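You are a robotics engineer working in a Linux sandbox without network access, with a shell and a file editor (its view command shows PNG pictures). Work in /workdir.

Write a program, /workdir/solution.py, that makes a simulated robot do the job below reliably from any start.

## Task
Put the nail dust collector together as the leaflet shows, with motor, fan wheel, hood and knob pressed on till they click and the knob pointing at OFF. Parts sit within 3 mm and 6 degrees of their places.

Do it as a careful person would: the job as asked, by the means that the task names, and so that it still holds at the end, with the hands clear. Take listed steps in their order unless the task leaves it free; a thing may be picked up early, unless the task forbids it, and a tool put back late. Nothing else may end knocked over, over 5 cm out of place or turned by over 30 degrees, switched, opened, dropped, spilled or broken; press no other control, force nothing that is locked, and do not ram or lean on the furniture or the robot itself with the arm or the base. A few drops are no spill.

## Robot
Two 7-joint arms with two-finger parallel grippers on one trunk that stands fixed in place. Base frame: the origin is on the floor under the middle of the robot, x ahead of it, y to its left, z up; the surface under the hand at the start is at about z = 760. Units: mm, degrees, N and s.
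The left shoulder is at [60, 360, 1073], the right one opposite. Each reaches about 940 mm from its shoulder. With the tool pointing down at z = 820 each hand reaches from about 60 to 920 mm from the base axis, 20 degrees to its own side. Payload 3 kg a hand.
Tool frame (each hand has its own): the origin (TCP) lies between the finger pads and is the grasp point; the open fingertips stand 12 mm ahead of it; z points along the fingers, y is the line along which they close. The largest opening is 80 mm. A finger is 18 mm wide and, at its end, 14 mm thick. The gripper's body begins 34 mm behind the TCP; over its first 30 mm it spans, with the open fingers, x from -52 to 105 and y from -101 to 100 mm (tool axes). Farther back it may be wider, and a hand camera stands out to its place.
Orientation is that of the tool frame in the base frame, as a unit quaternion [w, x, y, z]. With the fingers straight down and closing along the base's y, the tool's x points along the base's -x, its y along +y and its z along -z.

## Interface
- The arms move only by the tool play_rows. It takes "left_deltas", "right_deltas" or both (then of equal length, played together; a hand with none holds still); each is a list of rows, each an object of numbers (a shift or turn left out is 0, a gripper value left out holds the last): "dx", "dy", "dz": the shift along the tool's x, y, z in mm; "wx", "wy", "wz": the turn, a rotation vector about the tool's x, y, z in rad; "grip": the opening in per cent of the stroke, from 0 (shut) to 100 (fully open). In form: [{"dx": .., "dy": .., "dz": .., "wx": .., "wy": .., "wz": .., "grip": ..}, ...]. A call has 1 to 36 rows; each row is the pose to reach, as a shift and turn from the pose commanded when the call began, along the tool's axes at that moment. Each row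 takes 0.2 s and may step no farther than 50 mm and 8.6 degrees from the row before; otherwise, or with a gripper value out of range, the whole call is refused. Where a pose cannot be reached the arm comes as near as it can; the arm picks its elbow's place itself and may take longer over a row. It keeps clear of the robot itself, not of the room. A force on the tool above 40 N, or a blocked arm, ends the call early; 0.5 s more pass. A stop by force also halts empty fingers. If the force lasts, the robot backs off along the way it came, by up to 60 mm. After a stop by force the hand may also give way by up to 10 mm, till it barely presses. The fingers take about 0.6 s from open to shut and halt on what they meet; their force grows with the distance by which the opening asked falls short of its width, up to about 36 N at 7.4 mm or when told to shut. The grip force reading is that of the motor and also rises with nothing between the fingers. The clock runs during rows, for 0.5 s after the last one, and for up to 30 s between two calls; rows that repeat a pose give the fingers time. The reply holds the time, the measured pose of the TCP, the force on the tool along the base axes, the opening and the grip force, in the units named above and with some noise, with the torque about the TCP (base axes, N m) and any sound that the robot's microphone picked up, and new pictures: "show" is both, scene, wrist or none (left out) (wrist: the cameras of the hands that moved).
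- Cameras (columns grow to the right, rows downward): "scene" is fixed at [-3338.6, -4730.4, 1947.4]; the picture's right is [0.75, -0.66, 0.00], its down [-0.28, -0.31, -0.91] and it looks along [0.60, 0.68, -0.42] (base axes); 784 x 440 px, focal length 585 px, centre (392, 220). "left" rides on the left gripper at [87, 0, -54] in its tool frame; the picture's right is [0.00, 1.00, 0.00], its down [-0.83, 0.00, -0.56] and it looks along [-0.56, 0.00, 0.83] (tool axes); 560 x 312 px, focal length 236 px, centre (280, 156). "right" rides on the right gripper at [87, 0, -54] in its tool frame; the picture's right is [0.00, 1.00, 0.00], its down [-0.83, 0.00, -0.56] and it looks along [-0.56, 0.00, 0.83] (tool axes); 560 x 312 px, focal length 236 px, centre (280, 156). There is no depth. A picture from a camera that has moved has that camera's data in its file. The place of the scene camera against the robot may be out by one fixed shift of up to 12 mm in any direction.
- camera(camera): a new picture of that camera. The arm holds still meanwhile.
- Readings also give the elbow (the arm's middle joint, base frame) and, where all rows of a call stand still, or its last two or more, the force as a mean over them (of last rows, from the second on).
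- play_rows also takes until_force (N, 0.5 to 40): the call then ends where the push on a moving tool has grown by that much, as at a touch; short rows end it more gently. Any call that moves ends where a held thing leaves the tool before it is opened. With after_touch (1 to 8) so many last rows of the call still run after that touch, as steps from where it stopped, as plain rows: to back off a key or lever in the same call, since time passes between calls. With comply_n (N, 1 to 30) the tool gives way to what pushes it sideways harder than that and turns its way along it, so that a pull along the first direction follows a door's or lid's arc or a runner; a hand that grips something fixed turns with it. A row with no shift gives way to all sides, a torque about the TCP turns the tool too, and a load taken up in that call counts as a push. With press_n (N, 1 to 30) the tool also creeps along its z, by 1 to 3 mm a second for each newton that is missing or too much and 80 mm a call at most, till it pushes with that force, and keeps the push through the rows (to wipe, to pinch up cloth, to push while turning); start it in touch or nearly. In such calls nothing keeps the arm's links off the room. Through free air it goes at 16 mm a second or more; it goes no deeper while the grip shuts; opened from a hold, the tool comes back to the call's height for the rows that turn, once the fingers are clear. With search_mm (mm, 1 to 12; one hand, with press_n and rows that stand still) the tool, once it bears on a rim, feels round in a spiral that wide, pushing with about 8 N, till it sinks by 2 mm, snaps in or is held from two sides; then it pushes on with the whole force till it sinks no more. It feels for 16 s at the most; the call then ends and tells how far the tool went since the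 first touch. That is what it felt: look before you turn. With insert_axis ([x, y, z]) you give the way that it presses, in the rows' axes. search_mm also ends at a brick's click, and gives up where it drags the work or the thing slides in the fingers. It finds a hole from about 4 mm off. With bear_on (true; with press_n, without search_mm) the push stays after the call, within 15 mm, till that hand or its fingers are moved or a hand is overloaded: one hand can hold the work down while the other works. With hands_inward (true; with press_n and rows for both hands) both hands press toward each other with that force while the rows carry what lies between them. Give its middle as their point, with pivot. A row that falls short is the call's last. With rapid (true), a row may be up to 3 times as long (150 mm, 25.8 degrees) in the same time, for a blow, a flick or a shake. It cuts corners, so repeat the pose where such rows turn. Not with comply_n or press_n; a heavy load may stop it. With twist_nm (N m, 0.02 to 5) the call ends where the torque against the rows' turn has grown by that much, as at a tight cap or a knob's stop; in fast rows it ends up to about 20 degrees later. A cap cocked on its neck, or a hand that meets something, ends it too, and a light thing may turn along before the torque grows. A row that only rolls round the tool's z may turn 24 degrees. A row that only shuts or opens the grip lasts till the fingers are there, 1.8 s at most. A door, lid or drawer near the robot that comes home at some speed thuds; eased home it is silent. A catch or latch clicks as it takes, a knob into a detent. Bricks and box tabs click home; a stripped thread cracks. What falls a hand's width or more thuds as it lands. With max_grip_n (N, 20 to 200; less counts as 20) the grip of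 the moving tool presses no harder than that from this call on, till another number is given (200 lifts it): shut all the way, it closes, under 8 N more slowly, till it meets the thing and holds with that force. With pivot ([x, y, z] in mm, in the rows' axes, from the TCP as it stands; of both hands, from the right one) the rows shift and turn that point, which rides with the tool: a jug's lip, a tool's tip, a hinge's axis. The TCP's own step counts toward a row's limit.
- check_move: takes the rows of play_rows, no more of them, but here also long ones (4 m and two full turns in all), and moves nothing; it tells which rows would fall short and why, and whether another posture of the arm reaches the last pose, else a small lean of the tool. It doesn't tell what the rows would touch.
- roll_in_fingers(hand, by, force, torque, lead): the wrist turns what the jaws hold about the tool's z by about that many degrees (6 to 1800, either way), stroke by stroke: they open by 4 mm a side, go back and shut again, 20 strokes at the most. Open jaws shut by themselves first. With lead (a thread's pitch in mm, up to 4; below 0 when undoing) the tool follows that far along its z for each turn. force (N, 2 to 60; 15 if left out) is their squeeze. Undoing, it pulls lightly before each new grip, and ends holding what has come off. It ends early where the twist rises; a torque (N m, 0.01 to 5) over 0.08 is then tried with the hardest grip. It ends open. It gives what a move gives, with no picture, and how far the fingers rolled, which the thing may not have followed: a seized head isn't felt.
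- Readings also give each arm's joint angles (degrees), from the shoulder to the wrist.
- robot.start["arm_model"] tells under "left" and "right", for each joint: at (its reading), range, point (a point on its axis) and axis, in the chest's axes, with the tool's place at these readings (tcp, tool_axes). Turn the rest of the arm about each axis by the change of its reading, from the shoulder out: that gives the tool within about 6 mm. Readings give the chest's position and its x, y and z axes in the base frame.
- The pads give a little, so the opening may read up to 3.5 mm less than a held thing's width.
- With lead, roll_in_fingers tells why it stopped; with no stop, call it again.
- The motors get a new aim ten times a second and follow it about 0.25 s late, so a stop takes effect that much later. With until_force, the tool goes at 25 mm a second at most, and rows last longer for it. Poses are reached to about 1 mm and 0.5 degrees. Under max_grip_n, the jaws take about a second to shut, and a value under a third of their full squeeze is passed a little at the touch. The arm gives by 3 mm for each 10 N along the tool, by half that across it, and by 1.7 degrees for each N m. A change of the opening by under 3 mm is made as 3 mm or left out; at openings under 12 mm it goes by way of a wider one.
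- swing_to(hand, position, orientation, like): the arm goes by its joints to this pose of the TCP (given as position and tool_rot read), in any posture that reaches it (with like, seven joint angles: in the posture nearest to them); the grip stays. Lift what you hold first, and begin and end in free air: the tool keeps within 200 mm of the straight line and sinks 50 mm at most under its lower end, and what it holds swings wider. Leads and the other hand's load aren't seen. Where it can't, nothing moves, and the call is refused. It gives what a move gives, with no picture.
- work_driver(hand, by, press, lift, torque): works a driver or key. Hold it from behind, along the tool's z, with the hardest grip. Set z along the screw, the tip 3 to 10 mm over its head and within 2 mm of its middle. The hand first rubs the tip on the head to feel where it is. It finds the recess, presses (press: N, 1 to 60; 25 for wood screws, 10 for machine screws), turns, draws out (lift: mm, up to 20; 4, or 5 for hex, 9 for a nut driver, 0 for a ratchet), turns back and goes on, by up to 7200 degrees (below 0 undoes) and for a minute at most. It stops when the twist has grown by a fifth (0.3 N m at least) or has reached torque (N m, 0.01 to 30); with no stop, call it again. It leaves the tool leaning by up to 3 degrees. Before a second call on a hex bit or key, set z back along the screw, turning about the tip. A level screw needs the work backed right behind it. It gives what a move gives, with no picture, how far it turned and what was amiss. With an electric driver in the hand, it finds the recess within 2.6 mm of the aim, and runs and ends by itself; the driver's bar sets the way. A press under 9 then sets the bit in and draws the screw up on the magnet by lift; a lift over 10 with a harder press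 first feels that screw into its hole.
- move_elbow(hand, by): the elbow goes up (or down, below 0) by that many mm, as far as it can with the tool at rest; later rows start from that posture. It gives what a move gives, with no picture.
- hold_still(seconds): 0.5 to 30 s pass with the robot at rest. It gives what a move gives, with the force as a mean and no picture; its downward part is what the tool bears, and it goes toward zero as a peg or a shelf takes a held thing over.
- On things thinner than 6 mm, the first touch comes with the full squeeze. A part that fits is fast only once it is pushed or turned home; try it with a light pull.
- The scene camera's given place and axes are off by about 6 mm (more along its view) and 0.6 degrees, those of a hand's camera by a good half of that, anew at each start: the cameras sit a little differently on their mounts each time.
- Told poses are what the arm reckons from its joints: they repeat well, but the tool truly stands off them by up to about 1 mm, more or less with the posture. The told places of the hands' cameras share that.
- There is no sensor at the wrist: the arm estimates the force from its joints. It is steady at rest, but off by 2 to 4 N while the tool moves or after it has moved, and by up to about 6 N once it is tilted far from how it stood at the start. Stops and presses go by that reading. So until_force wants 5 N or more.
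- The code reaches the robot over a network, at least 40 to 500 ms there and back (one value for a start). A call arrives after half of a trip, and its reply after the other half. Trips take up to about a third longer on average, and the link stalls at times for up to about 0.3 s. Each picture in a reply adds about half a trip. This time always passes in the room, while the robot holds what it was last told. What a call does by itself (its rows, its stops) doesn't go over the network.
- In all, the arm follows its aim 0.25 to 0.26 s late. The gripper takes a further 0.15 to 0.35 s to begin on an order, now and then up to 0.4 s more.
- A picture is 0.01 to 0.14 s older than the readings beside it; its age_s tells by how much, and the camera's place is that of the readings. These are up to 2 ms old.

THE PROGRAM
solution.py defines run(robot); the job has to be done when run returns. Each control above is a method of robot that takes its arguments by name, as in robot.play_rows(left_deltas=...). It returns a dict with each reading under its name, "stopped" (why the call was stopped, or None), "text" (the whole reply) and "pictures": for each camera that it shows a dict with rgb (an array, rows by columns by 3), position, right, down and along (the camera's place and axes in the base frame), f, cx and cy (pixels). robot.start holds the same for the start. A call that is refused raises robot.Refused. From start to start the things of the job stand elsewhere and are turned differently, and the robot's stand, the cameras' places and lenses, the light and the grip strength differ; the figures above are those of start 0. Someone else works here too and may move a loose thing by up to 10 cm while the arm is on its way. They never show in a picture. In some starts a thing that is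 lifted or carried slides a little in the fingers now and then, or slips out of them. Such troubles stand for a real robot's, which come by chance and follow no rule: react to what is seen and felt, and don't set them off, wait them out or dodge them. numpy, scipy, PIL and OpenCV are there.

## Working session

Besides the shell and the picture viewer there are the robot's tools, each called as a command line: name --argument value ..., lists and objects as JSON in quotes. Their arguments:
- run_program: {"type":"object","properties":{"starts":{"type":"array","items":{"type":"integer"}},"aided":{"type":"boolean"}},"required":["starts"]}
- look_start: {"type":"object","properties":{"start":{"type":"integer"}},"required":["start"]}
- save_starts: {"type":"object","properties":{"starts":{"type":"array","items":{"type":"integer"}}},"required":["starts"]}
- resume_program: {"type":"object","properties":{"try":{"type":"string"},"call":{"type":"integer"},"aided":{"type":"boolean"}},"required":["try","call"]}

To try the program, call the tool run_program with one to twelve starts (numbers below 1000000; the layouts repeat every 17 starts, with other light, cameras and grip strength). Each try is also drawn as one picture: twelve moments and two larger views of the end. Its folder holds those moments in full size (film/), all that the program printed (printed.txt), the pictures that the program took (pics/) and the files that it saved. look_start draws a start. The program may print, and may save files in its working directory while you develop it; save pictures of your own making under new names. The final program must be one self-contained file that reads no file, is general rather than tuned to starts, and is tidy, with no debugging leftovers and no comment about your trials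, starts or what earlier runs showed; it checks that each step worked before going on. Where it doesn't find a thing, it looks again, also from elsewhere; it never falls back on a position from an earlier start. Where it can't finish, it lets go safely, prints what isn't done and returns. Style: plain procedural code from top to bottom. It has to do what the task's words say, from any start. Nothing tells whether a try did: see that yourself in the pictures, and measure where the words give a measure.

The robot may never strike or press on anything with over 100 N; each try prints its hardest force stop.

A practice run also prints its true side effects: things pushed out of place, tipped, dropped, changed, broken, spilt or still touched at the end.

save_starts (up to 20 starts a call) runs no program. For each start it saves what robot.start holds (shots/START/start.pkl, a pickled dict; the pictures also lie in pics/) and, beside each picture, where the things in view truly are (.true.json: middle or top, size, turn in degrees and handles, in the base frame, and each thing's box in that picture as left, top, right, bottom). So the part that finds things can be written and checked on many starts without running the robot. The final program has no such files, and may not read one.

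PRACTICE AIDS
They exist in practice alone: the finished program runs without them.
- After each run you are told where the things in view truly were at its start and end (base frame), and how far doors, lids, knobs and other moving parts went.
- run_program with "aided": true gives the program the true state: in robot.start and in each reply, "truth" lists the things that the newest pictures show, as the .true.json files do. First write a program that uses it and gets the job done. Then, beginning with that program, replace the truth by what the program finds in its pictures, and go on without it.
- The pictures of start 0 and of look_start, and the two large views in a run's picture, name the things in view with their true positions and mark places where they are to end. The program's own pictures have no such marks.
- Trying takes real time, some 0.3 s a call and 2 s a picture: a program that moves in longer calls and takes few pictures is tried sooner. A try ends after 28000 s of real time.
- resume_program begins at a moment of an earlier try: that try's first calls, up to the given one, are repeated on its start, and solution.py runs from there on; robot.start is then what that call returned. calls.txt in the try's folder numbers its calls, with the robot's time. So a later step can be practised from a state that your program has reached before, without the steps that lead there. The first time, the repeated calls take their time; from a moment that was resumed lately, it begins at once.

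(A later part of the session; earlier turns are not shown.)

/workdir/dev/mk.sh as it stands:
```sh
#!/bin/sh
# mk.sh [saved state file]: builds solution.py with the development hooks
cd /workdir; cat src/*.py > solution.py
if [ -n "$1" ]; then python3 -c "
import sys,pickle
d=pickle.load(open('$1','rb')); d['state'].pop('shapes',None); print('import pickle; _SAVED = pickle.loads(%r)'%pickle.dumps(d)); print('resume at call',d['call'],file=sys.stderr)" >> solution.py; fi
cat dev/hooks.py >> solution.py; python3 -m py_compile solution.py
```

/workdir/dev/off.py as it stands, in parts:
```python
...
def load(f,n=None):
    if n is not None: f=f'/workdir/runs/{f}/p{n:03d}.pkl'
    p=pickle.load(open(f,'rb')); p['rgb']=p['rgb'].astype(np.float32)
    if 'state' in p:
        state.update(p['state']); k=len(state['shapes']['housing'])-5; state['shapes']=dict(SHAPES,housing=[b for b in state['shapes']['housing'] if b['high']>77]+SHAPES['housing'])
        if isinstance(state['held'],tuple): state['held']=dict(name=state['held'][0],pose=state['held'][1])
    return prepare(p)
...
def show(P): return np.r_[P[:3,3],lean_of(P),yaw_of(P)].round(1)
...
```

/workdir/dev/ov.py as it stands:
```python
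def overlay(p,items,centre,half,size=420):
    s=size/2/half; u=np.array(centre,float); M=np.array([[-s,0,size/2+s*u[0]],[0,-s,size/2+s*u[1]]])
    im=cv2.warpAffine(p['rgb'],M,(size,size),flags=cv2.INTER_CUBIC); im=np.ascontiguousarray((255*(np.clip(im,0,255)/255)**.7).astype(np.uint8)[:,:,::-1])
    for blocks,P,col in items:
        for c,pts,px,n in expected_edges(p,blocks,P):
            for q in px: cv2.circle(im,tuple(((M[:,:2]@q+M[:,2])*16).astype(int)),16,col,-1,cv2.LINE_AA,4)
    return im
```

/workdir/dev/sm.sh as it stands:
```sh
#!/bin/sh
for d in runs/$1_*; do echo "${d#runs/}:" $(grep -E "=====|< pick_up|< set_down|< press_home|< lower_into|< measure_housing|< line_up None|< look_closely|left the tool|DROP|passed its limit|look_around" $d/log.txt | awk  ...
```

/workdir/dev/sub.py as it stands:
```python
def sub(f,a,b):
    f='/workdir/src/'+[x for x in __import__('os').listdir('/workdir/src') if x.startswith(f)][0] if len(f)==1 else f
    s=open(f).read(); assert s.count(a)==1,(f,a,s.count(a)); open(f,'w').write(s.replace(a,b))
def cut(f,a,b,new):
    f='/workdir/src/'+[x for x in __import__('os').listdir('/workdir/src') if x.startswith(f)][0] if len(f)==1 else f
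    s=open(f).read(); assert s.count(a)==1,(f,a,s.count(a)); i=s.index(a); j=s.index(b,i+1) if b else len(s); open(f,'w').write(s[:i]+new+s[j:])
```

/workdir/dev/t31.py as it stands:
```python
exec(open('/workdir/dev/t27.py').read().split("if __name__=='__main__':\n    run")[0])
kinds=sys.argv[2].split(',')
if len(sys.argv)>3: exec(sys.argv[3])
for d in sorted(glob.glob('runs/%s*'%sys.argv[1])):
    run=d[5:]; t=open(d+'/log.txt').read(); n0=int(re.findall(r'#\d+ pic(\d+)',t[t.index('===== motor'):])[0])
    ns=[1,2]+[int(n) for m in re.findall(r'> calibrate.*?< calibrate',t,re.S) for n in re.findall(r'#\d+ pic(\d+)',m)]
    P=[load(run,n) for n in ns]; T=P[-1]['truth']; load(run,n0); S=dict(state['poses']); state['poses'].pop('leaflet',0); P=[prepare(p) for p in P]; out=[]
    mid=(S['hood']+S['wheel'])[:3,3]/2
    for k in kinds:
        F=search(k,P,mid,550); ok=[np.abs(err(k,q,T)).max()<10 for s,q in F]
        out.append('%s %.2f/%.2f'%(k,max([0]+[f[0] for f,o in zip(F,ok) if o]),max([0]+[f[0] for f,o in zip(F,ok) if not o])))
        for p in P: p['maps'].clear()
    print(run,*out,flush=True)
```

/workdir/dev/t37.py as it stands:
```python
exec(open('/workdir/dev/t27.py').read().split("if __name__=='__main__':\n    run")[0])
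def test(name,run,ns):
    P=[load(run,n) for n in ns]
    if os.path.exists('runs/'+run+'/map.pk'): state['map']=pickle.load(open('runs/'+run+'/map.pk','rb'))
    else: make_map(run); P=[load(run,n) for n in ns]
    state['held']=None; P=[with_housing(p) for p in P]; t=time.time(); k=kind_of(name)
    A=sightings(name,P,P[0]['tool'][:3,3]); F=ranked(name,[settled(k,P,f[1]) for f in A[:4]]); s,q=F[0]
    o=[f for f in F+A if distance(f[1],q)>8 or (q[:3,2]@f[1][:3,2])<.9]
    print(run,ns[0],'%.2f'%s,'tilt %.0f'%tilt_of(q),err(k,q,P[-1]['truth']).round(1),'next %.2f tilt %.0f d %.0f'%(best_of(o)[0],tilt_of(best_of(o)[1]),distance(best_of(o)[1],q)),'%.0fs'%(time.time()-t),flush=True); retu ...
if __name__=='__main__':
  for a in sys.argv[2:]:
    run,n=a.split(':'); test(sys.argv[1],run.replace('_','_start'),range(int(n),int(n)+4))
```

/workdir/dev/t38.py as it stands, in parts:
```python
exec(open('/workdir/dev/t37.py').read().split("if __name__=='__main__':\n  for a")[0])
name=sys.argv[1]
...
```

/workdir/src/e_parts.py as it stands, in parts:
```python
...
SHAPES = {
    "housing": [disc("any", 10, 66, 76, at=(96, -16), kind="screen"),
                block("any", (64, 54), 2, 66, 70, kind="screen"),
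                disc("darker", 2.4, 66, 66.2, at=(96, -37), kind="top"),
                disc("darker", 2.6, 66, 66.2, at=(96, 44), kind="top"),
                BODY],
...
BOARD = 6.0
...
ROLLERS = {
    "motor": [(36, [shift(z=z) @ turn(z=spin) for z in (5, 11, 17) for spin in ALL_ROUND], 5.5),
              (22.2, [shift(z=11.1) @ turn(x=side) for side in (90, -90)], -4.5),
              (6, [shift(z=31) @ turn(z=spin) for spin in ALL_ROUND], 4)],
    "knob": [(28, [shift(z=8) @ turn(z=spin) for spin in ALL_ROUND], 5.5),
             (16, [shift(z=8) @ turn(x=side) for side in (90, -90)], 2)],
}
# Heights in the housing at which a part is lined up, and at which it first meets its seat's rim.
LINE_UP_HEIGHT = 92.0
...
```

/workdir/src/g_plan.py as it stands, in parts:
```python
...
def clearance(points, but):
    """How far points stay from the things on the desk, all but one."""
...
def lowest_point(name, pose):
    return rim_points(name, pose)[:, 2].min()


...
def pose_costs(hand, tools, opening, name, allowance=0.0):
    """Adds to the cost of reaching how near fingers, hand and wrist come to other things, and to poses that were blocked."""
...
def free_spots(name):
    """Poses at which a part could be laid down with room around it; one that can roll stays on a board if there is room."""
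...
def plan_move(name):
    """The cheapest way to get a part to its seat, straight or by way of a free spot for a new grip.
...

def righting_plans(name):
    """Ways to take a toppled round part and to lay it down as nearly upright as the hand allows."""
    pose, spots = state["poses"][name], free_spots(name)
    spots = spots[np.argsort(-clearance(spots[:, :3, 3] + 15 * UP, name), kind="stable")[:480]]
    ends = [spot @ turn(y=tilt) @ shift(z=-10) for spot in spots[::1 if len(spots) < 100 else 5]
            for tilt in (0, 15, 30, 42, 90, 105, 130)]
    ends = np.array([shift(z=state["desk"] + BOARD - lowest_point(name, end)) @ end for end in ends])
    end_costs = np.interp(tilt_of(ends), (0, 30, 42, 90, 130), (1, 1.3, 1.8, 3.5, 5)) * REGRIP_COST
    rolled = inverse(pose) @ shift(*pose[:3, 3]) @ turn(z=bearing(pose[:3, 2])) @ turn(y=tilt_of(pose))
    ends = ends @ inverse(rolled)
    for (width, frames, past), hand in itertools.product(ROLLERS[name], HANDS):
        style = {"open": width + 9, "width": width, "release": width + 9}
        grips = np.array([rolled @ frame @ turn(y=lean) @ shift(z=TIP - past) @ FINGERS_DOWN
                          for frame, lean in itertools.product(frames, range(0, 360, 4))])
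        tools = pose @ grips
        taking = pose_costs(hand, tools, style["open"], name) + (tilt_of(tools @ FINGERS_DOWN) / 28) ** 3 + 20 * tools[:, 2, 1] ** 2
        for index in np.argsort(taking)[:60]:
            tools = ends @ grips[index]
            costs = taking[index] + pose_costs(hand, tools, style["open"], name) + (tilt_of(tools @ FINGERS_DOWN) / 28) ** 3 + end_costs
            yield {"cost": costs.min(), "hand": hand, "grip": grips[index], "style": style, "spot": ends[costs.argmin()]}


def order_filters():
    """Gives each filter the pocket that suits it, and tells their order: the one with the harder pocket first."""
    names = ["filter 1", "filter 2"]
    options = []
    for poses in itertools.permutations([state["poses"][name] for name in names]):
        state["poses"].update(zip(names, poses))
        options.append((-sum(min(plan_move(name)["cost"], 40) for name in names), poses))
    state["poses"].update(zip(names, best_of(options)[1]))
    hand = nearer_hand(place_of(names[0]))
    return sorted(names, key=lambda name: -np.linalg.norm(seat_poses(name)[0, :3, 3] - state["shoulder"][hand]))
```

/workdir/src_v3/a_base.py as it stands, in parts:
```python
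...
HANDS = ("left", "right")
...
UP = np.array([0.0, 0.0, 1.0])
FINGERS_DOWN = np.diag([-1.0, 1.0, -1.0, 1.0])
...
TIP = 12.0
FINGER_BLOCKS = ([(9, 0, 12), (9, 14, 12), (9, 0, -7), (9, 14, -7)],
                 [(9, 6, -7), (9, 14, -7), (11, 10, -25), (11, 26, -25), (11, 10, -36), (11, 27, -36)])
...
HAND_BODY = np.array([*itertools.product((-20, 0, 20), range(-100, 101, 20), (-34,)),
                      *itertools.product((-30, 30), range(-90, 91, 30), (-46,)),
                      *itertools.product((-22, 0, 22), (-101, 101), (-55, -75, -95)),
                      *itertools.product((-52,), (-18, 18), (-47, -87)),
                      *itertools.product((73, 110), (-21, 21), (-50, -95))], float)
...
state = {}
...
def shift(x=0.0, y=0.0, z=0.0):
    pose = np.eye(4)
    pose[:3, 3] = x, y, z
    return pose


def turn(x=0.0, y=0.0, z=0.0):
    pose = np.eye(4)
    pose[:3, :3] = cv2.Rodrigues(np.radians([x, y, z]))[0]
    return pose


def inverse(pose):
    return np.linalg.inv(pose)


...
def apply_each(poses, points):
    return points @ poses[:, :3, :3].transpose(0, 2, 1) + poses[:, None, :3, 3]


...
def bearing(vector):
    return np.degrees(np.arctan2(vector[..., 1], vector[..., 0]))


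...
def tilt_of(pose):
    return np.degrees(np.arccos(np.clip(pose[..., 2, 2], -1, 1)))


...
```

```bash
cd /workdir; cat dev/t27.py | head -60; cat dev/off.py; ls runs | tail -30; nproc; free -g
```

```text
exec(open('/workdir/dev/t25.py').read().split("if __name__=='__main__':\n  for m")[0])
def ov2(p,blocks,q,half=70,size=560):
    c=project(p,apply(q,[[0,0,blocks[-1]['high']]]))[0]; s=size/2/half; M=np.array([[s,0,size/2-s*c[0]],[0,s,size/2-s*c[1]]])
    im=cv2.warpAffine(p['rgb'],M,(size,size),flags=cv2.INTER_CUBIC); im=np.ascontiguousarray((255*(np.clip(im,0,255)/255)**.7).astype(np.uint8)[:,:,::-1])
    for col,pts,px,n in expected_edges(p,blocks,q):
        o=edge_offsets(p,col,px,n,2)
        for x,oo in zip(px,o): cv2.circle(im,tuple(((M[:,:2]@x+M[:,2])*16).astype(int)),24,(0,255,0) if abs(oo)<.9 else (0,255,255) if oo==oo else (0,0,255),-1,cv2.LINE_AA,4)
    return im
if __name__=='__main__':
    run='019_start16'; P=[load(run,n) for n in (39,40)]; state['held']=None; track_housing(P); P=[with_housing(p) for p in P]
    g=seat_poses('filter 2')[0]; s,q=settled('filter',P,g); print(s)
    cv2.imwrite('out/a.png',np.hstack([ov2(p,SHAPES['filter'],q) for p in P]))
import glob,pickle,json,sys,time,os
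for _f in sorted(glob.glob('/workdir/src/*.py')): exec(compile(open(_f).read(),_f,'exec'))
np.set_printoptions(suppress=True,precision=2,linewidth=200)
def reset(desk=760.):
    state.clear(); state.update(desk=desk,mount={},balance={},held=None,poses={},boards={},blocked=[],fallen=False,shapes=dict(SHAPES),working='left',shoulder={h:np.array([60,360.*SIDE[h],1073]) for h in HANDS})
def load(f,n=None):
    if n is not None: f=f'/workdir/runs/{f}/p{n:03d}.pkl'
    p=pickle.load(open(f,'rb')); p['rgb']=p['rgb'].astype(np.float32)
    if 'state' in p:
        state.update(p['state']); k=len(state['shapes']['housing'])-5; state['shapes']=dict(SHAPES,housing=[b for b in state['shapes']['housing'] if b['high']>77]+SHAPES['housing'])
        if isinstance(state['held'],tuple): state['held']=dict(name=state['held'][0],pose=state['held'][1])
    return prepare(p)
def lean_and_yaw(P): return lean_of(P),yaw_of(P)
def show(P): return np.r_[P[:3,3],lean_of(P),yaw_of(P)].round(1)
exec(open('/workdir/dev/ov.py').read())
reset()
019_start12
019_start13
019_start16
019_start5
019_start7
019_start8
020_start12
020_start13
020_start14
020_start15
020_start16
020_start5
020_start8
020_start9
021_start120
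021_start121
021_start122
021_start123
021_start125
021_start126
021_start129
021_start130
022_start0
022_start11
022_start15
022_start16
022_start2
022_start6
022_start7
022_start9
2
               total        used        free      shared  buff/cache   available
Mem:               3           0           3           0           0           3
Swap:              0           0           0
```

```bash
cd /workdir; cat > dev/t39.py <<'E'
# saves situations (state with found pose) for planning tests
exec(open('/workdir/dev/t37.py').read().split("if __name__=='__main__':\n  for a")[0])
name=sys.argv[1]
for a in sys.argv[2:]:
    run,n=a.split(':'); P,q=test(name,run.replace('_','_start'),range(int(n),int(n)+4)); state['poses'][name]=q; state['blocked']=[]
    pickle.dump({k:v for k,v in state.items() if k!='shapes'},open('out/sit_%s_%s.pk'%(name,run),'wb'))
E
grep -n "pic\|DROP" runs/022_start11/log.txt | sed -n 1,80p | grep -n -A6 DROP | cut -c1-120 | head -20; grep -A8 "SLIP\|left the tool" runs/017_start7/log.txt | cut -c1-100 | head; history | tail -1; for r in 0 2 6 7 9 11 15 16; do echo $r $(grep -E "DROP|pic[0-9]+ (left|right)" runs/022_start$r/log.txt | awk '{print ($1=="DROP")?"DROP":$2}' | tr '\n' ' ' | sed 's/.*pic15/pic15/' | cut -c1-200); done
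```

```text
29:92:    DROP t=123.9 p (619.80, 76.70, 894.40)
30-101:    #52 pic19 left [620.3, 76.3, 956.9, -0.2, 0.0, -91.7] q [4.0, 23.0, 25.0, 108.0, -12.0, 52.0, -57.0]
31-103:    #54 pic20 left [619.6, 76.9, 956.7, 0.0, -0.1, 7.8] q [17.0, 21.0, 10.0, 108.0, -5.0, 51.0, 38.0]
32-104:    > track_housing (pic19, pic20)
33-105:      fit (pic19, pic20) moved [0.2, 0.3, -0.1, -0.0, -0.0, 0.1] [0.84, 0.84]
34-107:    > settled motor (pic19, pic20) [619.7, 76.9, 858.8, -0.1, 0.2, -1.1]
35-109:    > settled motor (pic19, pic20) [722.5, 43.3, 772.5, 0.7, -1.2, 0.1]
    #46 t=129.6 play_ l n=8 p (685.50, 120.60, 896.90) F (0.80, 0.00, 1.90) w 0.00 HEARD thud : thud
  < line_up None [685.1, 120.8, 764.4, -0.0, -0.0, 170.4] ERR [-0.1, 0.3, 0.4, 0.4] 0.0s
< bring_to_seat False 2.5s
> bring_to_seat motor
  > plan_move motor
  < plan_move {cost:1.11, hand:left, grip:[0.0, 0.0, 35.0, -0.0, 0.0, -60.0], tip:[0.0, 0.0, 0.0, -0
  > measure left motor
    #47 t=131.3 play_ l n=2 p (685.50, 121.20, 903.70) F (0.60, -1.30, -0.40) w 0.00
    #48 t=133.1 play_ l n=3 p (685.50, 121.20, 903.70) F (0.60, -1.10, -0.40) w 79.50
0 pic15 pic16 pic17 pic18 DROP pic19 pic20 pic21 pic22 pic23 pic24 pic25 pic26 pic27 pic28 pic29 pic30 pic31 pic32 pic33 pic34 pic35 pic36 pic37 pic38 pic39 pic40 pic41 pic42 pic43 pic44 pic45 pic46
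2 pic15 pic16 pic17 pic18 DROP pic19 pic20 pic21 pic22 pic23 pic24 pic25 pic26 pic27 DROP pic28 pic29 pic30 pic31 pic32 pic33 pic34 pic35 pic36 DROP pic37 pic38 pic39 pic40 pic41 pic42 pic43
6 pic15 pic16 pic17 pic18 DROP pic19 pic20 pic21 pic22 pic23 pic24 pic25 pic26 pic27 pic28 pic29 pic30 pic31 pic32 pic33 pic34 pic35 pic36 pic37 pic38
7 pic15 pic16 pic17 pic18 DROP pic19 pic20 pic21 pic22 pic23 pic24 pic25 pic26 pic27 pic28 pic29 pic30 pic31 pic32 pic33 pic34 pic35 pic36 pic37 pic38 pic39 pic40 pic41 pic42
9 pic15 pic16 pic17 pic18 DROP pic19 pic20 pic21 pic22 pic23 pic24 pic25 pic26 pic27 pic28 pic29 pic30 pic31 pic32 pic33 pic34 pic35 pic36 pic37 pic38 pic39 pic40 pic41 pic42 pic43 pic44 pic45 pic46 pic
11 pic15 pic16 pic17 pic18 DROP pic19 pic20 pic21 pic22 pic23 pic24 pic25 pic26 pic27 pic28 pic29 pic30 pic31 pic32 pic33 pic34 pic35 pic36 pic37 pic38 pic39 pic40 pic41 pic42 pic43 pic44 pic45 pic46 pic
15 pic15 pic16 pic17 pic18 DROP pic19 pic20 pic21 pic22 pic23 pic24 pic25 pic26 pic27 pic28 pic29 pic30 pic31 pic32 pic33 pic34 pic35 pic36 pic37 pic38 pic39 pic40 pic41 pic42 pic43 pic44 pic45 pic46
16 pic15 pic16 pic17 pic18 DROP pic19 pic20 pic21 pic22 pic23 pic24 pic25 pic26 pic27 pic28 pic29 pic30 pic31 pic32 pic33 pic34 pic35 pic36 pic37 pic38 pic39 pic40 pic41 pic42 pic43 pic44 pic45 pic46 pic
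```

```bash
cd /workdir; grep -E "left the tool|pic[0-9]+ (left|right)" runs/017_start7/log.txt | awk '{print (/left the tool/)?"SLIP":$2}' | tr '\n' ' ' | cut -c1-250; echo; (python3 dev/t39.py motor 022_0:19 022_2:19 022_6:19 022_7:19 019_8:24 > out/l1.txt 2>&1 &) ; python3 dev/t39.py motor 022_9:19 022_11:19 022_15:19 022_16:19; sleep 25; cat out/l1.txt
```

```text
pic1 pic2 pic3 pic4 pic5 pic6 pic7 pic8 pic9 pic10 pic11 pic12 pic13 pic14 pic15 pic16 pic17 pic18 SLIP pic19 pic20 pic21 pic22 pic23 pic24 pic25 pic26 pic27 pic28 pic29 pic30 pic31 pic32 pic33 pic34 pic35 pic36 pic37 pic38 pic39 pic40 pic41 pic42 pi

022_start9 19 0.60 tilt 91 [ 0.2  0.1 -0.3 -0. ] next 0.26 tilt 2 d 346 13s
022_start11 19 0.61 tilt 140 [ 0.5  1.   0.1 -0. ] next 0.25 tilt 132 d 247 12s
022_start15 19 0.88 tilt 0 [-0.6 -0.3 -0.2 -0. ] next 0.30 tilt 0 d 324 11s
022_start16 19 0.59 tilt 0 [-0.2  0.9 -1.8  0. ] next 0.14 tilt 147 d 122 11s
022_start0 19 0.80 tilt 0 [-0.4 -0.6 -0.7  0. ] next 0.24 tilt 0 d 283 13s
022_start2 19 0.69 tilt 12 [ 0.3  0.3  0.  -0. ] next 0.33 tilt 3 d 395 11s
022_start6 19 0.70 tilt 0 [0.4 0.1 0.3 0. ] next 0.30 tilt 2 d 333 11s
022_start7 19 0.86 tilt 0 [ 0.8 -0.   0.5  0. ] next 0.34 tilt 1 d 329 11s
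019_start8 24 0.49 tilt 91 [-0.9 -0.5 -1.9  0. ] next 0.27 tilt 85 d 23 12s
```

```bash
cd /workdir; python3 dev/t39.py motor 017_7:19; cat > dev/t40.py <<'E'
exec(open('/workdir/dev/off.py').read())
def tell(p): return 'cost %.1f %s grip %s spot %s'%(p['cost'],p['hand'],show(p['grip']@FINGERS_DOWN),None if p['spot'] is None else show(p['spot']))
def sit(f):
    state.update(pickle.load(open(f,'rb'))); state['shapes']=dict(SHAPES); return f.split('_')[1]
if __name__=='__main__':
  for f in sys.argv[1:]:
    name=sit(f); q=state['poses'][name]; t=time.time()
    print(f,'at',show(inverse(state['poses']['housing'])@q),'tilt %.0f'%tilt_of(q)); p=plan_move(name); print('  ',tell(p),'%.1fs'%(time.time()-t))
    if name in ROLLERS and p['cost']>10:
        p=min(righting_plans(name),key=lambda e:e['cost']); print('  ',tell(p),'w',p['style']['width'],'\n    take',show(q@p['grip']@FINGERS_DOWN),'put',show(p['spot']@p['grip']@FINGERS_DOWN),'end tilt %.0f'%tilt_of(p['spot']),'%.1fs'%(time.time()-t))
E
python3 dev/t40.py out/sit_motor*
```

```text
017_start7 19 0.62 tilt 142 [ 0.3  0.5 -1.2 -0. ] next 0.25 tilt 2 d 408 13s
out/sit_motor_017_7.pk at [ -31.4   27.5   34.8    5.2  142.2 -119. ] tilt 142
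   cost inf left grip [ -6.    0.   37.9  -0.  -30.    0. ] spot None 0.3s
   cost inf left grip [ -0.   -0.   11.5   0.   -0.  116.9] spot [ 645.1 -171.2  769.9    0.     0.  -116.9] w 36 
    take [ 704.6   89.9  790.2  -28.9 -139.3  168.3] put [ 645.1 -171.2  781.4   -0.    -0.     0. ] end tilt 0 4.7s
out/sit_motor_019_8.pk at [ -81.7 -140.3   16.2  -53.7   73.2  135.3] tilt 91
   cost inf left grip [ -6.    0.   37.9  -0.  -30.    0. ] spot None 0.3s
   cost 35.2 left grip [  1.    6.4   5.7 -83.   13.2 -99. ] spot [563.1 359.2 773.6  63.6  63.6  54. ] w 36 
    take [523.8 249.  772.8   5.2   4.4 -49.7] put [567.1 355.2 780.1   4.2   4.2 -45. ] end tilt 90 6.0s
out/sit_motor_022_0.pk at [-0.  -0.2  8.2 -0.  -0.   0.4] tilt 0
   cost 1.2 left grip [  0.   0.  35.  -0.   0. -60.] spot None 0.4s
out/sit_motor_022_11.pk at [   5.3   -5.3   34.5  -42.6 -133.8  120.9] tilt 140
   cost inf left grip [ -6.    0.   37.9  -0.  -30.    0. ] spot None 0.4s
   cost inf left grip [-0.   0.  11.5  0.  -0.  41.4] spot [607.1 190.5 772.6  -0.    0.  -41.4] w 36 
    take [ 616.3   50.7  792.3 -132.6   46.3   70.8] put [607.1 190.5 784.1  -0.    0.    0. ] end tilt 0 5.7s
out/sit_motor_022_15.pk at [-0.6 -0.1  9.6  0.  -0.  -0.4] tilt 0
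   cost 1.0 left grip [ 0.  0. 35. -0.  0. 30.] spot None 0.3s
out/sit_motor_022_16.pk at [ 21.5 103.4  -0.8  -0.    0.  -13.6] tilt 0
   cost 2.5 left grip [ -0.6   1.1  35.9  -5.2  -3.  -60. ] spot None 0.2s
out/sit_motor_022_2.pk at [  74.6 -148.6    3.3  -11.9    0.6 -159.9] tilt 12
   cost 1.6 left grip [  0.    1.3  35.9  -6.    0.  -90. ] spot None 0.4s
out/sit_motor_022_6.pk at [-16.    1.4  14.5  -0.    0.   -0.3] tilt 0
   cost 0.7 left grip [ 0.  0. 35. -0.  0. 30.] spot None 0.4s
out/sit_motor_022_7.pk at [-0.5 -0.2  8.9 -0.  -0.   0.1] tilt 0
   cost 1.1 left grip [  0.   0.  35.  -0.   0. 120.] spot None 0.3s
out/sit_motor_022_9.pk at [-23.6 -15.7  25.5  70.4 -57.9  98.8] tilt 91
   cost inf left grip [ -6.    0.   37.9  -0.  -30.    0. ] spot None 0.4s
   cost inf left grip [ -0.    0.   11.5   0.   -0.  131.8] spot [ 577.5  188.5  765.7    0.    -0.  -131.8] w 36 
    take [638.1  80.2 785.8 -64.7 -64.3 134.8] put [577.5 188.5 777.2   0.   -0.   -0. ] end tilt 0 4.5s
```

```bash
cd /workdir; cat > /tmp/a.py <<'E'
exec(open('/workdir/dev/t40.py').read().split("if __name__")[0])
name=sit('out/sit_motor_019_8.pk'); q=state['poses'][name]
print(show(q),state['desk']); 
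for k,v in state['poses'].items(): print(k,show(v))
S=free_spots(name); print(len(S),np.unique(S[:,:2,3].round(),axis=0).tolist())
for p in sorted(righting_plans(name),key=lambda e:e['cost'])[:25]: print('%.1f'%p['cost'],p['hand'],p['style']['width'],show(q@p['grip']@FINGERS_DOWN),show(p['spot']@p['grip']@FINGERS_DOWN),'%.0f'%tilt_of(p['spot']))
E
python3 /tmp/a.py
```

```text
[520.1 253.4 766.4  69.2  58.8  49.4] 749.6544798859677
wheel [673.5 361.4 755.7  -0.2   0.9  -0. ]
hood [682.6 -60.9 756.8  -0.2   0.   -1.6]
housing [665.9 181.9 750.2  -0.    0.  -85.9]
motor [520.1 253.4 766.4  69.2  58.8  49.4]
guard [719.6 499.  757.4  -0.3   8.9 100.6]
filter 1 [ 653.9 -217.1  756.7    0.4    0.2    5.3]
filter 2 [ 758.4 -197.2  757.5    1.1   -0.1   55.8]
knob [570.9 419.5 755.6   0.7   0.1   0.1]
leaflet [595.  609.  749.7  -0.   -0.  -79.7]
384 [[570.0, 338.0], [570.0, 352.0], [570.0, 366.0], [570.0, 464.0], [584.0, 338.0], [584.0, 352.0], [584.0, 366.0], [584.0, 464.0], [598.0, 338.0], [598.0, 352.0], [598.0, 366.0], [598.0, 380.0], [598.0, 464.0], [626.0, 422.0], [626.0, 436.0], [626.0, 506.0]]
35.2 left 36 [523.8 249.  772.8   5.2   4.4 -49.7] [567.1 355.2 780.1   4.2   4.2 -45. ] 90
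35.2 left 36 [523.5 249.4 772.8   2.1   1.8 -49.7] [566.8 355.5 780.1   1.4   1.4 -45. ] 90
35.7 left 36 [527.4 244.8 772.7   2.1   1.8 -49.7] [585.  365.3 780.1   1.4   1.4 -45. ] 90
35.9 left 36 [524.1 248.7 772.7   8.2   7.  -49.7] [567.4 354.9 780.    7.1   7.1 -45. ] 90
36.4 right 6 [539.7 230.4 773.9  -4.   -3.4 130.3] [ 572.1  345.5  795.4   52.2  -14.  -105. ] 42
36.5 left 36 [527.1 245.1 772.7  -0.9  -0.8 -49.7] [598.7 379.6 780.1  -1.4  -1.4 -45. ] 90
36.6 left 36 [523.2 249.7 772.8  -0.9  -0.8 -49.7] [594.4 383.8 780.1  -1.4  -1.4 -45. ] 90
36.8 left 36 [527.7 244.5 772.7   5.2   4.4 -49.7] [585.3 365.  780.1   4.2   4.2 -45. ] 90
37.2 left 36 [524.4 248.4 772.6  11.3   9.6 -49.7] [622.6 428.2 776.8 -29.4 -17.  -60. ] 42
37.5 left 36 [531.  240.6 772.6  -0.9  -0.8 -49.7] [602.9 375.3 780.1  -1.4  -1.4 -45. ] 90
37.9 left 36 [526.8 245.5 772.7  -4.   -3.4 -49.7] [626.3 421.9 780.1  -5.2  -3.  -60. ] 90
38.0 left 36 [522.9 250.1 772.8  -4.   -3.4 -49.7] [623.3 427.1 780.1  -5.2  -3.  -60. ] 90
38.2 left 36 [530.7 240.9 772.6  -4.   -3.4 -49.7] [629.3 416.7 780.1  -5.2  -3.  -60. ] 90
38.3 left 36 [524.7 248.  772.5  14.3  12.2 -49.7] [622.8 427.9 777.  -26.  -15.  -60. ] 42
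38.9 left 22.2 [ 521.1  239.5  780.5   20.   -22.4 -139.9] [590.7 347.1 787.9  21.2  21.2 -45. ] 90
39.1 left 22.2 [ 520.3  238.9  779.9   22.5  -25.5 -139.9] [591.4 346.4 787.3  24.   24.  -45. ] 90
39.1 left 36 [530.4 241.3 772.6  -7.   -6.  -49.7] [629.1 417.1 780.   -8.7  -5.  -60. ] 90
39.1 left 36 [526.5 245.8 772.6  -7.   -6.  -49.7] [626.1 422.3 780.   -8.7  -5.  -60. ] 90
39.1 left 36 [522.6 250.4 772.7  -7.   -6.  -49.7] [623.1 427.4 780.   -8.7  -5.  -60. ] 90
39.2 left 36 [530.1 241.6 772.5 -10.1  -8.6 -49.7] [628.8 417.4 779.9 -12.1  -7.  -60. ] 90
39.2 left 36 [526.2 246.2 772.5 -10.1  -8.6 -49.7] [625.8 422.6 779.9 -12.1  -7.  -60. ] 90
39.2 left 36 [522.3 250.7 772.6 -10.1  -8.6 -49.7] [622.8 427.8 779.9 -12.1  -7.  -60. ] 90
39.3 left 22.2 [ 521.9  240.1  781.    17.4  -19.4 -139.8] [590.  347.8 788.4  18.4  18.4 -45. ] 90
39.4 left 6 [538.9 231.2 773.7 -10.1  -8.6 -49.7] [635.7 405.6 781.4 -12.1  -7.  -60. ] 90
39.4 left 6 [539.7 230.4 773.9  -4.   -3.4 -49.7] [636.2 404.7 781.6  -5.2  -3.  -60. ] 90
```

```bash
cd /workdir; cat > /tmp/a.py <<'E'
import pickle,glob,sys
for run in sys.argv[2:]:
  last=None
  for f in sorted(glob.glob('runs/%s/p*.pkl'%run)):
    p=pickle.load(open(f,'rb'))
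    t=[(x['centre'],x.get('size')) for x in p['truth'] or [] if x['name'].startswith(sys.argv[1])]
    if t!=last: print(run,p['n'],t)
    last=t
E
python3 /tmp/a.py "fan motor" 019_start8; grep -l "righting\|spot:\[" runs/*/log.txt | head -40; ls runs | head -60 | tr '\n' ' '
```

```text
019_start8 1 [([573.0, 345.0, 773.0], [36.0, 36.0, 34.0])]
019_start8 19 [([567.0, 339.0, 773.0], [36.0, 36.0, 34.0])]
019_start8 24 [([532.0, 241.0, 768.0], [36.0, 36.0, 34.0])]
runs/015_start0/log.txt
runs/016_start12/log.txt
runs/016_start3/log.txt
runs/017_start3/log.txt
runs/019_start13/log.txt
runs/019_start16/log.txt
runs/021_start122/log.txt
runs/022_start11/log.txt
runs/022_start7/log.txt
runs/022_start9/log.txt
002_start1 003_start12 004_start6 005_start6 006_start17 007_start6 008_start18 008_start19 008_start20 008_start21 008_start22 008_start27 008_start29 011_start6 012_start6 013_start6 014_start6 015_start0 016_start12 016_start13 016_start3 016_start5 017_start1 017_start10 017_start11 017_start12 017_start13 017_start16 017_start2 017_start3 017_start4 017_start5 017_start7 017_start8 018_start10 018_start11 018_start12 018_start13 018_start14 018_start15 018_start16 018_start5 018_start6 018_start7 018_start8 018_start9 019_start10 019_start11 019_start12 019_start13 019_start16 019_start5 019_start7 019_start8 020_start12 020_start13 020_start14 020_start15 020_start16 020_start5 
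```

```bash
cd /workdir; cat > /tmp/e.py <<'E'
exec(open('/workdir/dev/sub.py').read())
cut('g','def righting_plans','def order_filters','''def righting_plans(name):
    """Ways to take a toppled round part and to lay it down as nearly upright as the hand allows."""
    pose, spots = state["poses"][name], free_spots(name)
    spots = spots[np.argsort(-clearance(spots[:, :3, 3] + 15 * UP, name), kind="stable")[:480]]
    ends = [spot @ turn(y=tilt) @ shift(z=-10) for spot in spots[::1 if len(spots) < 100 else 5] for tilt in LAYING_COSTS]
    ends = np.array([shift(z=state["desk"] + BOARD - lowest_point(name, end)) @ end for end in ends])
    end_costs = np.resize([*LAYING_COSTS.values()], len(ends))
    rolled = inverse(pose) @ shift(*pose[:3, 3]) @ turn(z=bearing(pose[:3, 2])) @ turn(y=tilt_of(pose))
    ends = ends @ inverse(rolled)
    for (width, frames, past), hand in itertools.product(ROLLERS[name], HANDS):
        def costs_of(tools):
            return pose_costs(hand, tools, width + 9, name) + (tilt_of(tools @ FINGERS_DOWN) / 28) ** 3 + 20 * tools[:, 2, 1] ** 2

        style = {"open": width + 9, "width": width, "release": width + 9}
        grips = np.array([rolled @ frame @ turn(y=lean) @ turn(z=skew) @ shift(z=TIP - past) @ FINGERS_DOWN
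                          for frame, lean, skew in itertools.product(frames, range(0, 360, 4), (0, 15, -15))])
        taking = costs_of(pose @ grips) + np.resize([0, 6, 6], len(grips))
        for index in np.argsort(taking)[:80]:
            costs = taking[index] + costs_of(ends @ grips[index]) + end_costs
            yield {"cost": costs.min(), "hand": hand, "grip": grips[index], "style": style, "spot": ends[costs.argmin()]}


''')
sub('e','''# Heights in the housing at which a part is lined up''','''# What it costs to let such a part go at a tilt; up to 49 degrees it falls upright.
LAYING_COSTS = {0: 10, 15: 11, 30: 13, 42: 18, 49: 24, 90: 35, 105: 41, 130: 50}
# Heights in the housing at which a part is lined up''')
E
python3 /tmp/e.py; python3 dev/t40.py out/sit_motor_017_7.pk out/sit_motor_019_8.pk out/sit_motor_022_11.pk out/sit_motor_022_9.pk; python3 dev/t31.py 021 housing,leaflet 2>&1 | tail -20
```

```text
out/sit_motor_017_7.pk at [ -31.4   27.5   34.8    5.2  142.2 -119. ] tilt 142
   cost inf left grip [ -6.    0.   37.9  -0.  -30.    0. ] spot None 0.3s
   cost inf left grip [ -0.   -0.   11.5   0.   -0.  116.9] spot [ 645.1 -171.2  769.9    0.     0.  -116.9] w 36 
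    take [ 704.6   89.9  790.2  -28.9 -139.3  168.3] put [ 645.1 -171.2  781.4   -0.    -0.     0. ] end tilt 0 7.0s
out/sit_motor_019_8.pk at [ -81.7 -140.3   16.2  -53.7   73.2  135.3] tilt 91
   cost inf left grip [ -6.    0.   37.9  -0.  -30.    0. ] spot None 0.3s
   cost 27.0 left grip [  0.9   5.8   7.8 -63.2  10.  -84. ] spot [622.8 427.9 767.7  36.4  21.   39. ] w 36 
    take [525.2 247.4 772.1  20.4  17.3 -34.7] put [623.2 427.1 777.4 -19.1 -11.  -45. ] end tilt 42 9.5s
out/sit_motor_022_11.pk at [   5.3   -5.3   34.5  -42.6 -133.8  120.9] tilt 140
   cost inf left grip [ -6.    0.   37.9  -0.  -30.    0. ] spot None 0.4s
   cost inf left grip [-0.   0.  11.5  0.  -0.  41.4] spot [607.1 190.5 772.6  -0.    0.  -41.4] w 36 
    take [ 616.3   50.7  792.3 -132.6   46.3   70.8] put [607.1 190.5 784.1  -0.    0.    0. ] end tilt 0 8.1s
out/sit_motor_022_9.pk at [-23.6 -15.7  25.5  70.4 -57.9  98.8] tilt 91
   cost inf left grip [ -6.    0.   37.9  -0.  -30.    0. ] spot None 0.4s
   cost 47.6 right grip [ 10.6 -12.7  11.1  69.1  57.6  24.8] spot [584.6 195.5 783.7  63.6 -63.6  93.2] w 22.2 
    take [637.7  79.8 802.3   0.6  -2.2  29.8] put [577.2 187.3 800.2   1.4   1.4 120. ] end tilt 90 7.0s
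021_start120 housing 0.67/0.10 leaflet 0.00/0.88
021_start121 housing 0.64/0.12 leaflet 0.00/0.93
021_start122 housing 0.74/0.13 leaflet 0.00/0.90
021_start123 housing 0.65/0.28 leaflet 0.00/0.81
021_start125 housing 0.76/0.13 leaflet 0.00/0.90
021_start126 housing 0.76/0.16 leaflet 0.00/0.91
021_start129 housing 0.66/0.15 leaflet 0.00/0.54
021_start130 housing 0.69/0.12 leaflet 0.00/0.95
```

```bash
cd /workdir; cat > /tmp/a.py <<'E'
exec(open('/workdir/dev/t40.py').read().split("if __name__")[0])
name=sit(sys.argv[1]); pose=state['poses'][name]; H=inverse(state['poses']['housing'])
rolled = inverse(pose) @ shift(*pose[:3, 3]) @ turn(z=bearing(pose[:3, 2])) @ turn(y=tilt_of(pose))
for width,frames,past in ROLLERS[name]:
    grips = np.array([rolled @ frame @ turn(y=lean) @ turn(z=skew) @ shift(z=TIP - past) @ FINGERS_DOWN for frame, lean, skew in itertools.product(frames, range(0, 360, 4), (0, 15, -15))])
    T=pose@grips; T=T[tilt_of(T@FINGERS_DOWN)<25]
    finger = np.concatenate(FINGER_BLOCKS) + [0, (width+9) / 2, 0]
    F=apply_each(T, np.concatenate([finger * [x, y, 1] for x in (1, -1) for y in (1, -1)]))
    fg=clearance(F,name).min(1); bg=clearance(apply_each(T,HAND_BODY),name).min(1)
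    for i in np.argsort(-np.minimum(fg,bg-2))[:4]: print(width,show(H@T[i]@FINGERS_DOWN),fg[i].round(1),bg[i].round(1))
E
python3 /tmp/a.py out/sit_motor_022_11.pk; python3 /tmp/a.py out/sit_motor_017_7.pk
```

```text
36 [  2.2  -4.3  37.2  -0.1  -0.4 -32.7] -2.0 1.0
36 [  2.2  -4.3  37.2  -0.1  -0.4 147.3] -2.0 1.0
36 [  1.7  -4.2  37.1  -1.4  -4.2 147.3] -1.3 -0.1
36 [  1.7  -4.2  37.1  -1.4  -4.2 -32.7] -1.3 -0.1
6 [-15.5  -2.   17.9  19.8 -14.6   3.6] 2.3 -2.4
6 [ -15.5   -2.    17.9   19.8  -14.6 -176.4] 2.3 -2.6
6 [-15.   -2.   18.   19.5 -10.6   4.3] 2.1 -2.8
6 [-11.7  -1.6  18.   16.9  13.7  -6.8] 3.2 -2.9
36 [-27.1  27.3  37.3   0.4  10.3 177.9] -7.1 -0.4
36 [-27.1  27.3  37.3   0.4  10.3  -2.1] -7.1 -0.4
36 [-27.6  27.4  37.3   0.2   6.3  -2.1] -7.1 -0.5
36 [-27.6  27.4  37.3   0.2   6.3 177.9] -7.1 -0.5
6 [ -14.1   28.7   17.9  -14.2  -12.2 -141.7] -8.3 -5.8
6 [-14.1  28.7  17.9 -14.2 -12.2  38.3] -8.3 -5.8
6 [-14.2  25.   17.9  13.2 -13.2 137.4] -1.2 -6.9
6 [-14.2  25.   17.9  13.2 -13.2 -42.6] -1.2 -6.9
```

```bash
cd /workdir; cat > /tmp/e.py <<'E'
exec(open('/workdir/dev/sub.py').read())
sub('g','''range(0, 360, 4), (0, 15, -15))])
        taking = costs_of(pose @ grips) + np.resize([0, 6, 6], len(grips))''','''range(0, 360, 4), SKEWS)])
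        taking = costs_of(pose @ grips) + np.resize(np.abs(SKEWS) / 2.5, len(grips))''')
sub('e','''# What it costs to let such a part go at a tilt; up to 49 degrees it falls upright.
''','''# How far askew the fingers may close on such a part, and what it costs to let it go at a tilt; up to 49 degrees it falls upright.
SKEWS = (0, 12, -12, 24, -24)
''')
sub('e','for z in (5, 11, 17)','for z in (3, 7, 11, 17)')
E
python3 /tmp/e.py; python3 dev/t40.py out/sit_motor_017_7.pk out/sit_motor_019_8.pk out/sit_motor_022_11.pk out/sit_motor_022_9.pk; grep -n "#5[0-9]\|#6[0-2]" runs/022_start11/log.txt | cut -c1-130;  grep -n "#5[0-9]\|#6[0-2]" runs/022_start9/log.txt | cut -c1-100 | tail -7
```

```text
out/sit_motor_017_7.pk at [ -31.4   27.5   34.8    5.2  142.2 -119. ] tilt 142
   cost inf left grip [ -6.    0.   37.9  -0.  -30.    0. ] spot None 0.3s
   cost inf left grip [ -0.   -0.    9.5   0.   -0.  116.9] spot [ 645.1 -171.2  769.9    0.     0.  -116.9] w 36 
    take [ 705.8   89.6  791.8  -28.9 -139.3  168.3] put [ 645.1 -171.2  779.4   -0.    -0.     0. ] end tilt 0 8.9s
out/sit_motor_019_8.pk at [ -81.7 -140.3   16.2  -53.7   73.2  135.3] tilt 91
   cost inf left grip [ -6.    0.   37.9  -0.  -30.    0. ] spot None 0.3s
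   cost 25.2 left grip [  0.9   5.8   5.8 -63.2  10.  -87. ] spot [622.8 427.9 767.7  36.4  21.   39. ] w 36 
    take [523.9 248.9 772.1  20.4  17.3 -37.7] put [622.6 428.3 775.9 -19.1 -11.  -48. ] end tilt 42 11.5s
out/sit_motor_022_11.pk at [   5.3   -5.3   34.5  -42.6 -133.8  120.9] tilt 140
   cost inf left grip [ -6.    0.   37.9  -0.  -30.    0. ] spot None 0.4s
   cost 58.9 left grip [  -3.1   -2.8   -2.    92.6 -105.  -162.6] spot [599.9 267.7 795.3 -74.2 -74.2  93.6] w 36 
    take [ 614.5   45.6  805.4   -0.4    0.2 -133.2] put [600.5 267.1 799.9  24.7  24.7 -69. ] end tilt 105 10.7s
out/sit_motor_022_9.pk at [-23.6 -15.7  25.5  70.4 -57.9  98.8] tilt 91
   cost inf left grip [ -6.    0.   37.9  -0.  -30.    0. ] spot None 0.4s
   cost 48.6 right grip [ 11.4 -11.9  11.1  64.9  62.3  31.8] spot [584.6 195.5 783.7  63.6 -63.6  93.2] w 22.2 
    take [638.6  80.6 802.3  -2.2   0.6  32.8] put [576.3 188.1 800.2  -1.4  -1.4 123. ] end tilt 90 8.7s
99:    #50 t=127.9 play_ l n=5 p (620.30, 76.30, 956.90) F (0.10, -0.30, -0.30) w 19.90
100:    #51 t=129.7 play_ l n=3 p (620.30, 76.30, 956.90) F (0.30, -0.30, -0.20) w 79.50
101:    #52 pic19 left [620.3, 76.3, 956.9, -0.2, 0.0, -91.7] q [4.0, 23.0, 25.0, 108.0, -12.0, 52.0, -57.0]
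102:    #53 t=133.9 play_ l n=18 p (619.60, 76.90, 956.70) F (-0.30, -0.70, 0.40) w 79.50
103:    #54 pic20 left [619.6, 76.9, 956.7, 0.0, -0.1, 7.8] q [17.0, 21.0, 10.0, 108.0, -5.0, 51.0, 38.0]
111:    #55 t=138.1 play_ l n=14 p (619.70, 77.20, 956.40) F (0.20, -1.50, 1.10) w 79.50
112:    #56 pic21 left [619.7, 77.2, 956.4, -0.0, 0.0, 83.1] q [27.0, 20.0, -0.0, 108.0, 0.0, 51.0, 110.0]
113:    #57 t=146.0 play_ l n=36 p (619.60, 77.10, 956.80) F (0.20, -2.40, 0.60) w 79.50
114:    #58 t=147.7 play_ l n=6 p (619.50, 76.90, 956.80) F (1.40, -1.00, -0.40) w 79.50
115:    #59 t=148.9 move_ l n=0 hand=left by=200 p (619.40, 76.70, 956.90) F (1.30, -1.40, -1.30) w 79.50
116:    #60 pic22 left [619.4, 76.7, 956.9, -0.0, 0.0, 173.3] q [-1.0, 24.0, 31.0, 108.0, -15.0, 52.0, -150.0]
135:    #61 t=156.3 play_ l n=3 p (619.50, 76.90, 956.80) F (1.10, -1.20, -1.30) w 19.90
136:    #62 t=160.7 play_ l n=19 p (608.30, 40.60, 842.60) F (0.40, -0.40, 0.70) w 19.90
112:    #56 pic21 left [659.7, 46.7, 949.8, -0.1, -0.1, 82.5] q [39.0, 30.0, -13.0, 96.0, 8.0, 55.0,
113:    #57 t=150.4 play_ l n=36 p (658.70, 46.70, 949.60) F (0.90, 0.80, -0.20) w 80.00
114:    #58 t=152.2 play_ l n=6 p (659.00, 46.60, 949.90) F (1.00, 1.60, -0.60) w 80.00
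115:    #59 pic22 left [659.0, 46.6, 949.9, -0.3, 0.0, 172.4] q [2.0, 33.0, 31.0, 95.0, -19.0, 57.0,
138:    #60 t=167.7 play_ l n=31 p (379.90, 470.10, 1123.40) F (0.50, -0.30, 0.10) w 80.00
139:    #61 t=169.7 play_ r n=3 p (381.50, -471.00, 1123.50) F (1.30, 1.00, 0.40) w 31.60
140:    #62 t=175.7 play_ r n=27 p (638.10, 84.70, 840.70) F (-2.60, -0.40, 22.90) w 31.60
```

```bash
cd /workdir; cat > dev/mksit.sh <<'E'
#!/bin/sh
# mksit.sh sitfile call part
cd /workdir; python3 -c "
import pickle; s=pickle.load(open('$1','rb')); s['fallen']=True; s['held']=None; pickle.dump({'state':s,'call':$2,'done':[]},open('out/resume.pk','wb'))"; sh dev/mk.sh out/resume.pk; echo "_STOP_AFTER='$3'" >> solution.py
E
sh dev/mksit.sh out/sit_motor_022_11.pk 60 motor; ls -la solution.py
```

```text
-rw-r--r-- 1 agent agent 13649441 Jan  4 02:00 solution.pyresume at call 60
```

resume_program --try "022_start11" --call 60 --aided true

```text
start 11: the program ran to its end; ended at 451 s after 140 calls; force stops 3, the hardest at 40 N; side effects: none; picture: runs/023_start11/film.png
truly, at the start (base frame, mm): dust collector housing middle [618.0, 27.0, 804.0], turned -92.0 degrees; fan guard middle [634.0, 362.0, 785.0], turned -107.0 degrees; filter cassette middle [573.0, -342.0, 783.0], turned -6.0 degrees; filter cassette middle [659.0, -351.0, 783.0], turned -6.0 degrees; fan motor middle [619.0, 190.0, 789.0], turned -81.0 degrees; fan wheel middle [715.0, 223.0, 782.0], turned -81.0 degrees; grille hood middle [685.0, -203.0, 789.0], turned 30.0 degrees; speed knob middle [628.0, 239.0, 780.0], turned -80.0 degrees; blue parts board middle [625.0, -259.0, 769.0], turned -96.0 degrees; teal parts board middle [664.0, 293.0, 772.0], turned -81.0 degrees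; practice nail middle [855.0, 165.0, 777.0], turned -95.0 degrees; practice nail middle [859.0, 250.0, 777.0], turned -89.0 degrees; cotton pad middle [827.0, -362.0, 769.0], its own corners [[792.0, -338.0, 769.0], [801.0, -387.0, 769.0], [861.0, -386.0, 769.0], [853.0, -336.0, 769.0]], 100% lying open; cotton pad middle [830.0, -293.0, 770.0], its own corners [[800.0, -263.0, 769.0], [799.0, -313.0, 769.0], [859.0, -322.0, 769.0], [860.0, -272.0, 769.0]], 100% lying open; practice nail middle [862.0, 335.0, 777.0], turned -89.0 degrees; instrument tray middle [826.0, -509.0, 781.0], turned -92.0 degrees
truly, at the end (base frame, mm): dust collector housing middle [618.0, 27.0, 804.0], turned -92.0 degrees; filter cassette middle [573.0, -342.0, 783.0], turned -6.0 degrees; filter cassette middle [659.0, -351.0, 783.0], turned -6.0 degrees; fan motor middle [619.0, 49.0, 791.0], turned -108.0 degrees; fan wheel middle [716.0, 223.0, 782.0], turned -81.0 degrees; grille hood middle [685.0, -203.0, 789.0], turned 30.0 degrees
truly, parts that move: acetone pump slides from 0 (shut) to 8 (open) mm: -0 at the start, -0 to -0 on the way, -0 at the end; pink curing lamp ten second button slides from 0 (shut) to 3 (open) mm: -0 at the start, -0 to -0 on the way, -0 at the end; pink curing lamp thirty second button slides from 0 (shut) to 3 (open) mm: -0 at the start, -0 to -0 on the way, -0 at the end; pink curing lamp sixty second button slides from 0 (shut) to 3 (open) mm: -0 at the start, -0 to -0 on the way, -0 at the end
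Stopped: dev stop. Not fitted: motor, wheel, guard, filter 1, filter 2, hood, knob.
calls [200, 25] cpu 52
```

```bash
cd /workdir; sh dev/sm.sh 023; grep -E "STOP|HEARD|< measure|< pick_up|< set_down|held moved|< look_at|> pick_up" runs/023_start11/log.txt | cut -c1-230
```

```text
023_start11: | motor: .61 p set_d! .63 p set_d! .74 LIMIT p LIMIT l LIMIT P .66 .71 SLIP pick_! .71 p l
< measure None [614.0, 43.8, 801.2, 36.8, -13.7, -152.4] ERR [0.7, 0.9, 0.1, -0.0] 13.3s
  > pick_up motor {cost:58.91, hand:left, grip:[3.6, -3.2, -1.3, -32.1, -35.7, -54.0], spot:[710.1, 293.9, 790.5, -77.9, -45.0, -18.0]}
  < pick_up True 0.1s
      held moved [-0.1, -0.1, -1.4, 1.2, 0.0, -0.0]
    < look_at_held pic6 ERR [1.2, 0.4, 1.5, -0.0] 0.8s
    #82 t=218.6 play_ l n=13 until_force=6 p (711.70, 291.10, 795.70) F (-1.10, -0.70, 0.90) w 34.60 STOP stopped in row 11 (left hand): the force on the tool changed by as much as was asked; the commanded pose now lies on the row
  < set_down None 0.9s
< measure None [708.7, 293.6, 790.4, 72.5, 52.7, -96.2] ERR [-0.3, 0.4, 0.3, 0.0] 0.8s
  > pick_up motor {cost:16.23, hand:left, grip:[4.5, -4.0, 9.4, 45.7, 50.4, -42.2], spot:[609.6, 270.2, 781.6, -26.0, -15.0, -17.8]}
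  < pick_up True 0.1s
      held moved [-2.9, -0.2, 2.3, -0.0, -0.0, -0.0]
    < look_at_held pic10 ERR [0.6, -0.6, -2.8, 0.0] 0.2s
    #102 t=265.1 play_ l n=12 until_force=6 p (609.90, 270.50, 792.80) F (-1.00, -2.10, 1.60) w 34.90 STOP stopped in row 11 (left hand): the force on the tool changed by as much as was asked; the commanded pose now lies on the ro
  < set_down None 0.3s
< measure None [610.9, 269.1, 770.9, -0.0, -0.0, -0.3] ERR [0.9, 0.1, -1.1, -0.0] 0.7s
  > pick_up motor {cost:0.68, hand:left, grip:[0.0, 0.0, 35.0, -0.0, 0.0, -60.0], spot:None}
    #117 t=292.7 play_ l n=3 p (611.10, 268.70, 807.00) F (-0.40, -0.50, 1.90) w 6.60 STOP stopped in row 1 (left hand): the force on the tool passed its limit at 40 N (the readings are from after the stop); the commanded pose is 
  < pick_up True 0.1s
      held moved [0.0, -0.0, 5.4, 0.0, -0.0, -0.0]
    < look_at_held pic14 ERR [10.1, -219.9, 80.0, 0.0] 0.3s
      #131 t=314.9 play_ l n=4 p (620.50, 48.10, 802.50) F (0.20, -1.30, 1.30) w 6.60 STOP stopped in row 4 (left hand): the force on the tool passed its limit at 40 N (the readings are from after the stop); the commanded pose is 
    #145 t=337.3 play_ l n=4 p (619.00, 48.60, 802.40) F (-0.60, -0.60, 0.70) w 0.90 STOP stopped in row 4 (left hand): the force on the tool passed its limit at 40 N (the readings are from after the stop); the commanded pose is n
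< measure None [610.5, 269.3, 772.1, -0.0, -0.0, -0.3] ERR [0.5, 0.3, 0.1, 0.0] 1.3s
  > pick_up motor {cost:0.68, hand:left, grip:[0.0, 0.0, 35.0, -0.0, 0.0, -60.0], spot:None}
    #163 t=369.4 play_ l n=4 p (610.40, 269.20, 833.10) F (-0.30, -0.70, -0.60) w 0.00 STOP stopped in row 4 (left hand): the held thing left the tool; the commanded pose is now the measured one
  < pick_up False 0.1s
< measure None [612.1, 268.4, 771.3, -0.0, -0.0, 0.8] ERR [0.1, -0.6, -0.7, 0.0] 12.3s
  > pick_up motor {cost:0.68, hand:left, grip:[0.0, 0.0, 35.0, -0.0, 0.0, -60.0], spot:None}
  < pick_up True 0.1s
      held moved [-0.0, 0.0, -1.5, 0.0, 0.0, -0.0]
    < look_at_held pic25 ERR [0.3, -0.1, 0.6, 0.0] 0.3s
    #189 t=432.8 play_ l n=8 until_force=6 p (619.90, 49.20, 813.40) F (-1.10, -1.20, 0.00) w 5.20 STOP stopped in row 6 (left hand): the force on the tool changed by as much as was asked; the commanded pose now lies on the row's 
      #195 t=440.8 play_ l n=4 p (619.40, 49.10, 809.10) F (-6.70, 2.30, 25.70) w 5.20 HEARD snap : snap|stops so far: 3, the hardest at 4
```

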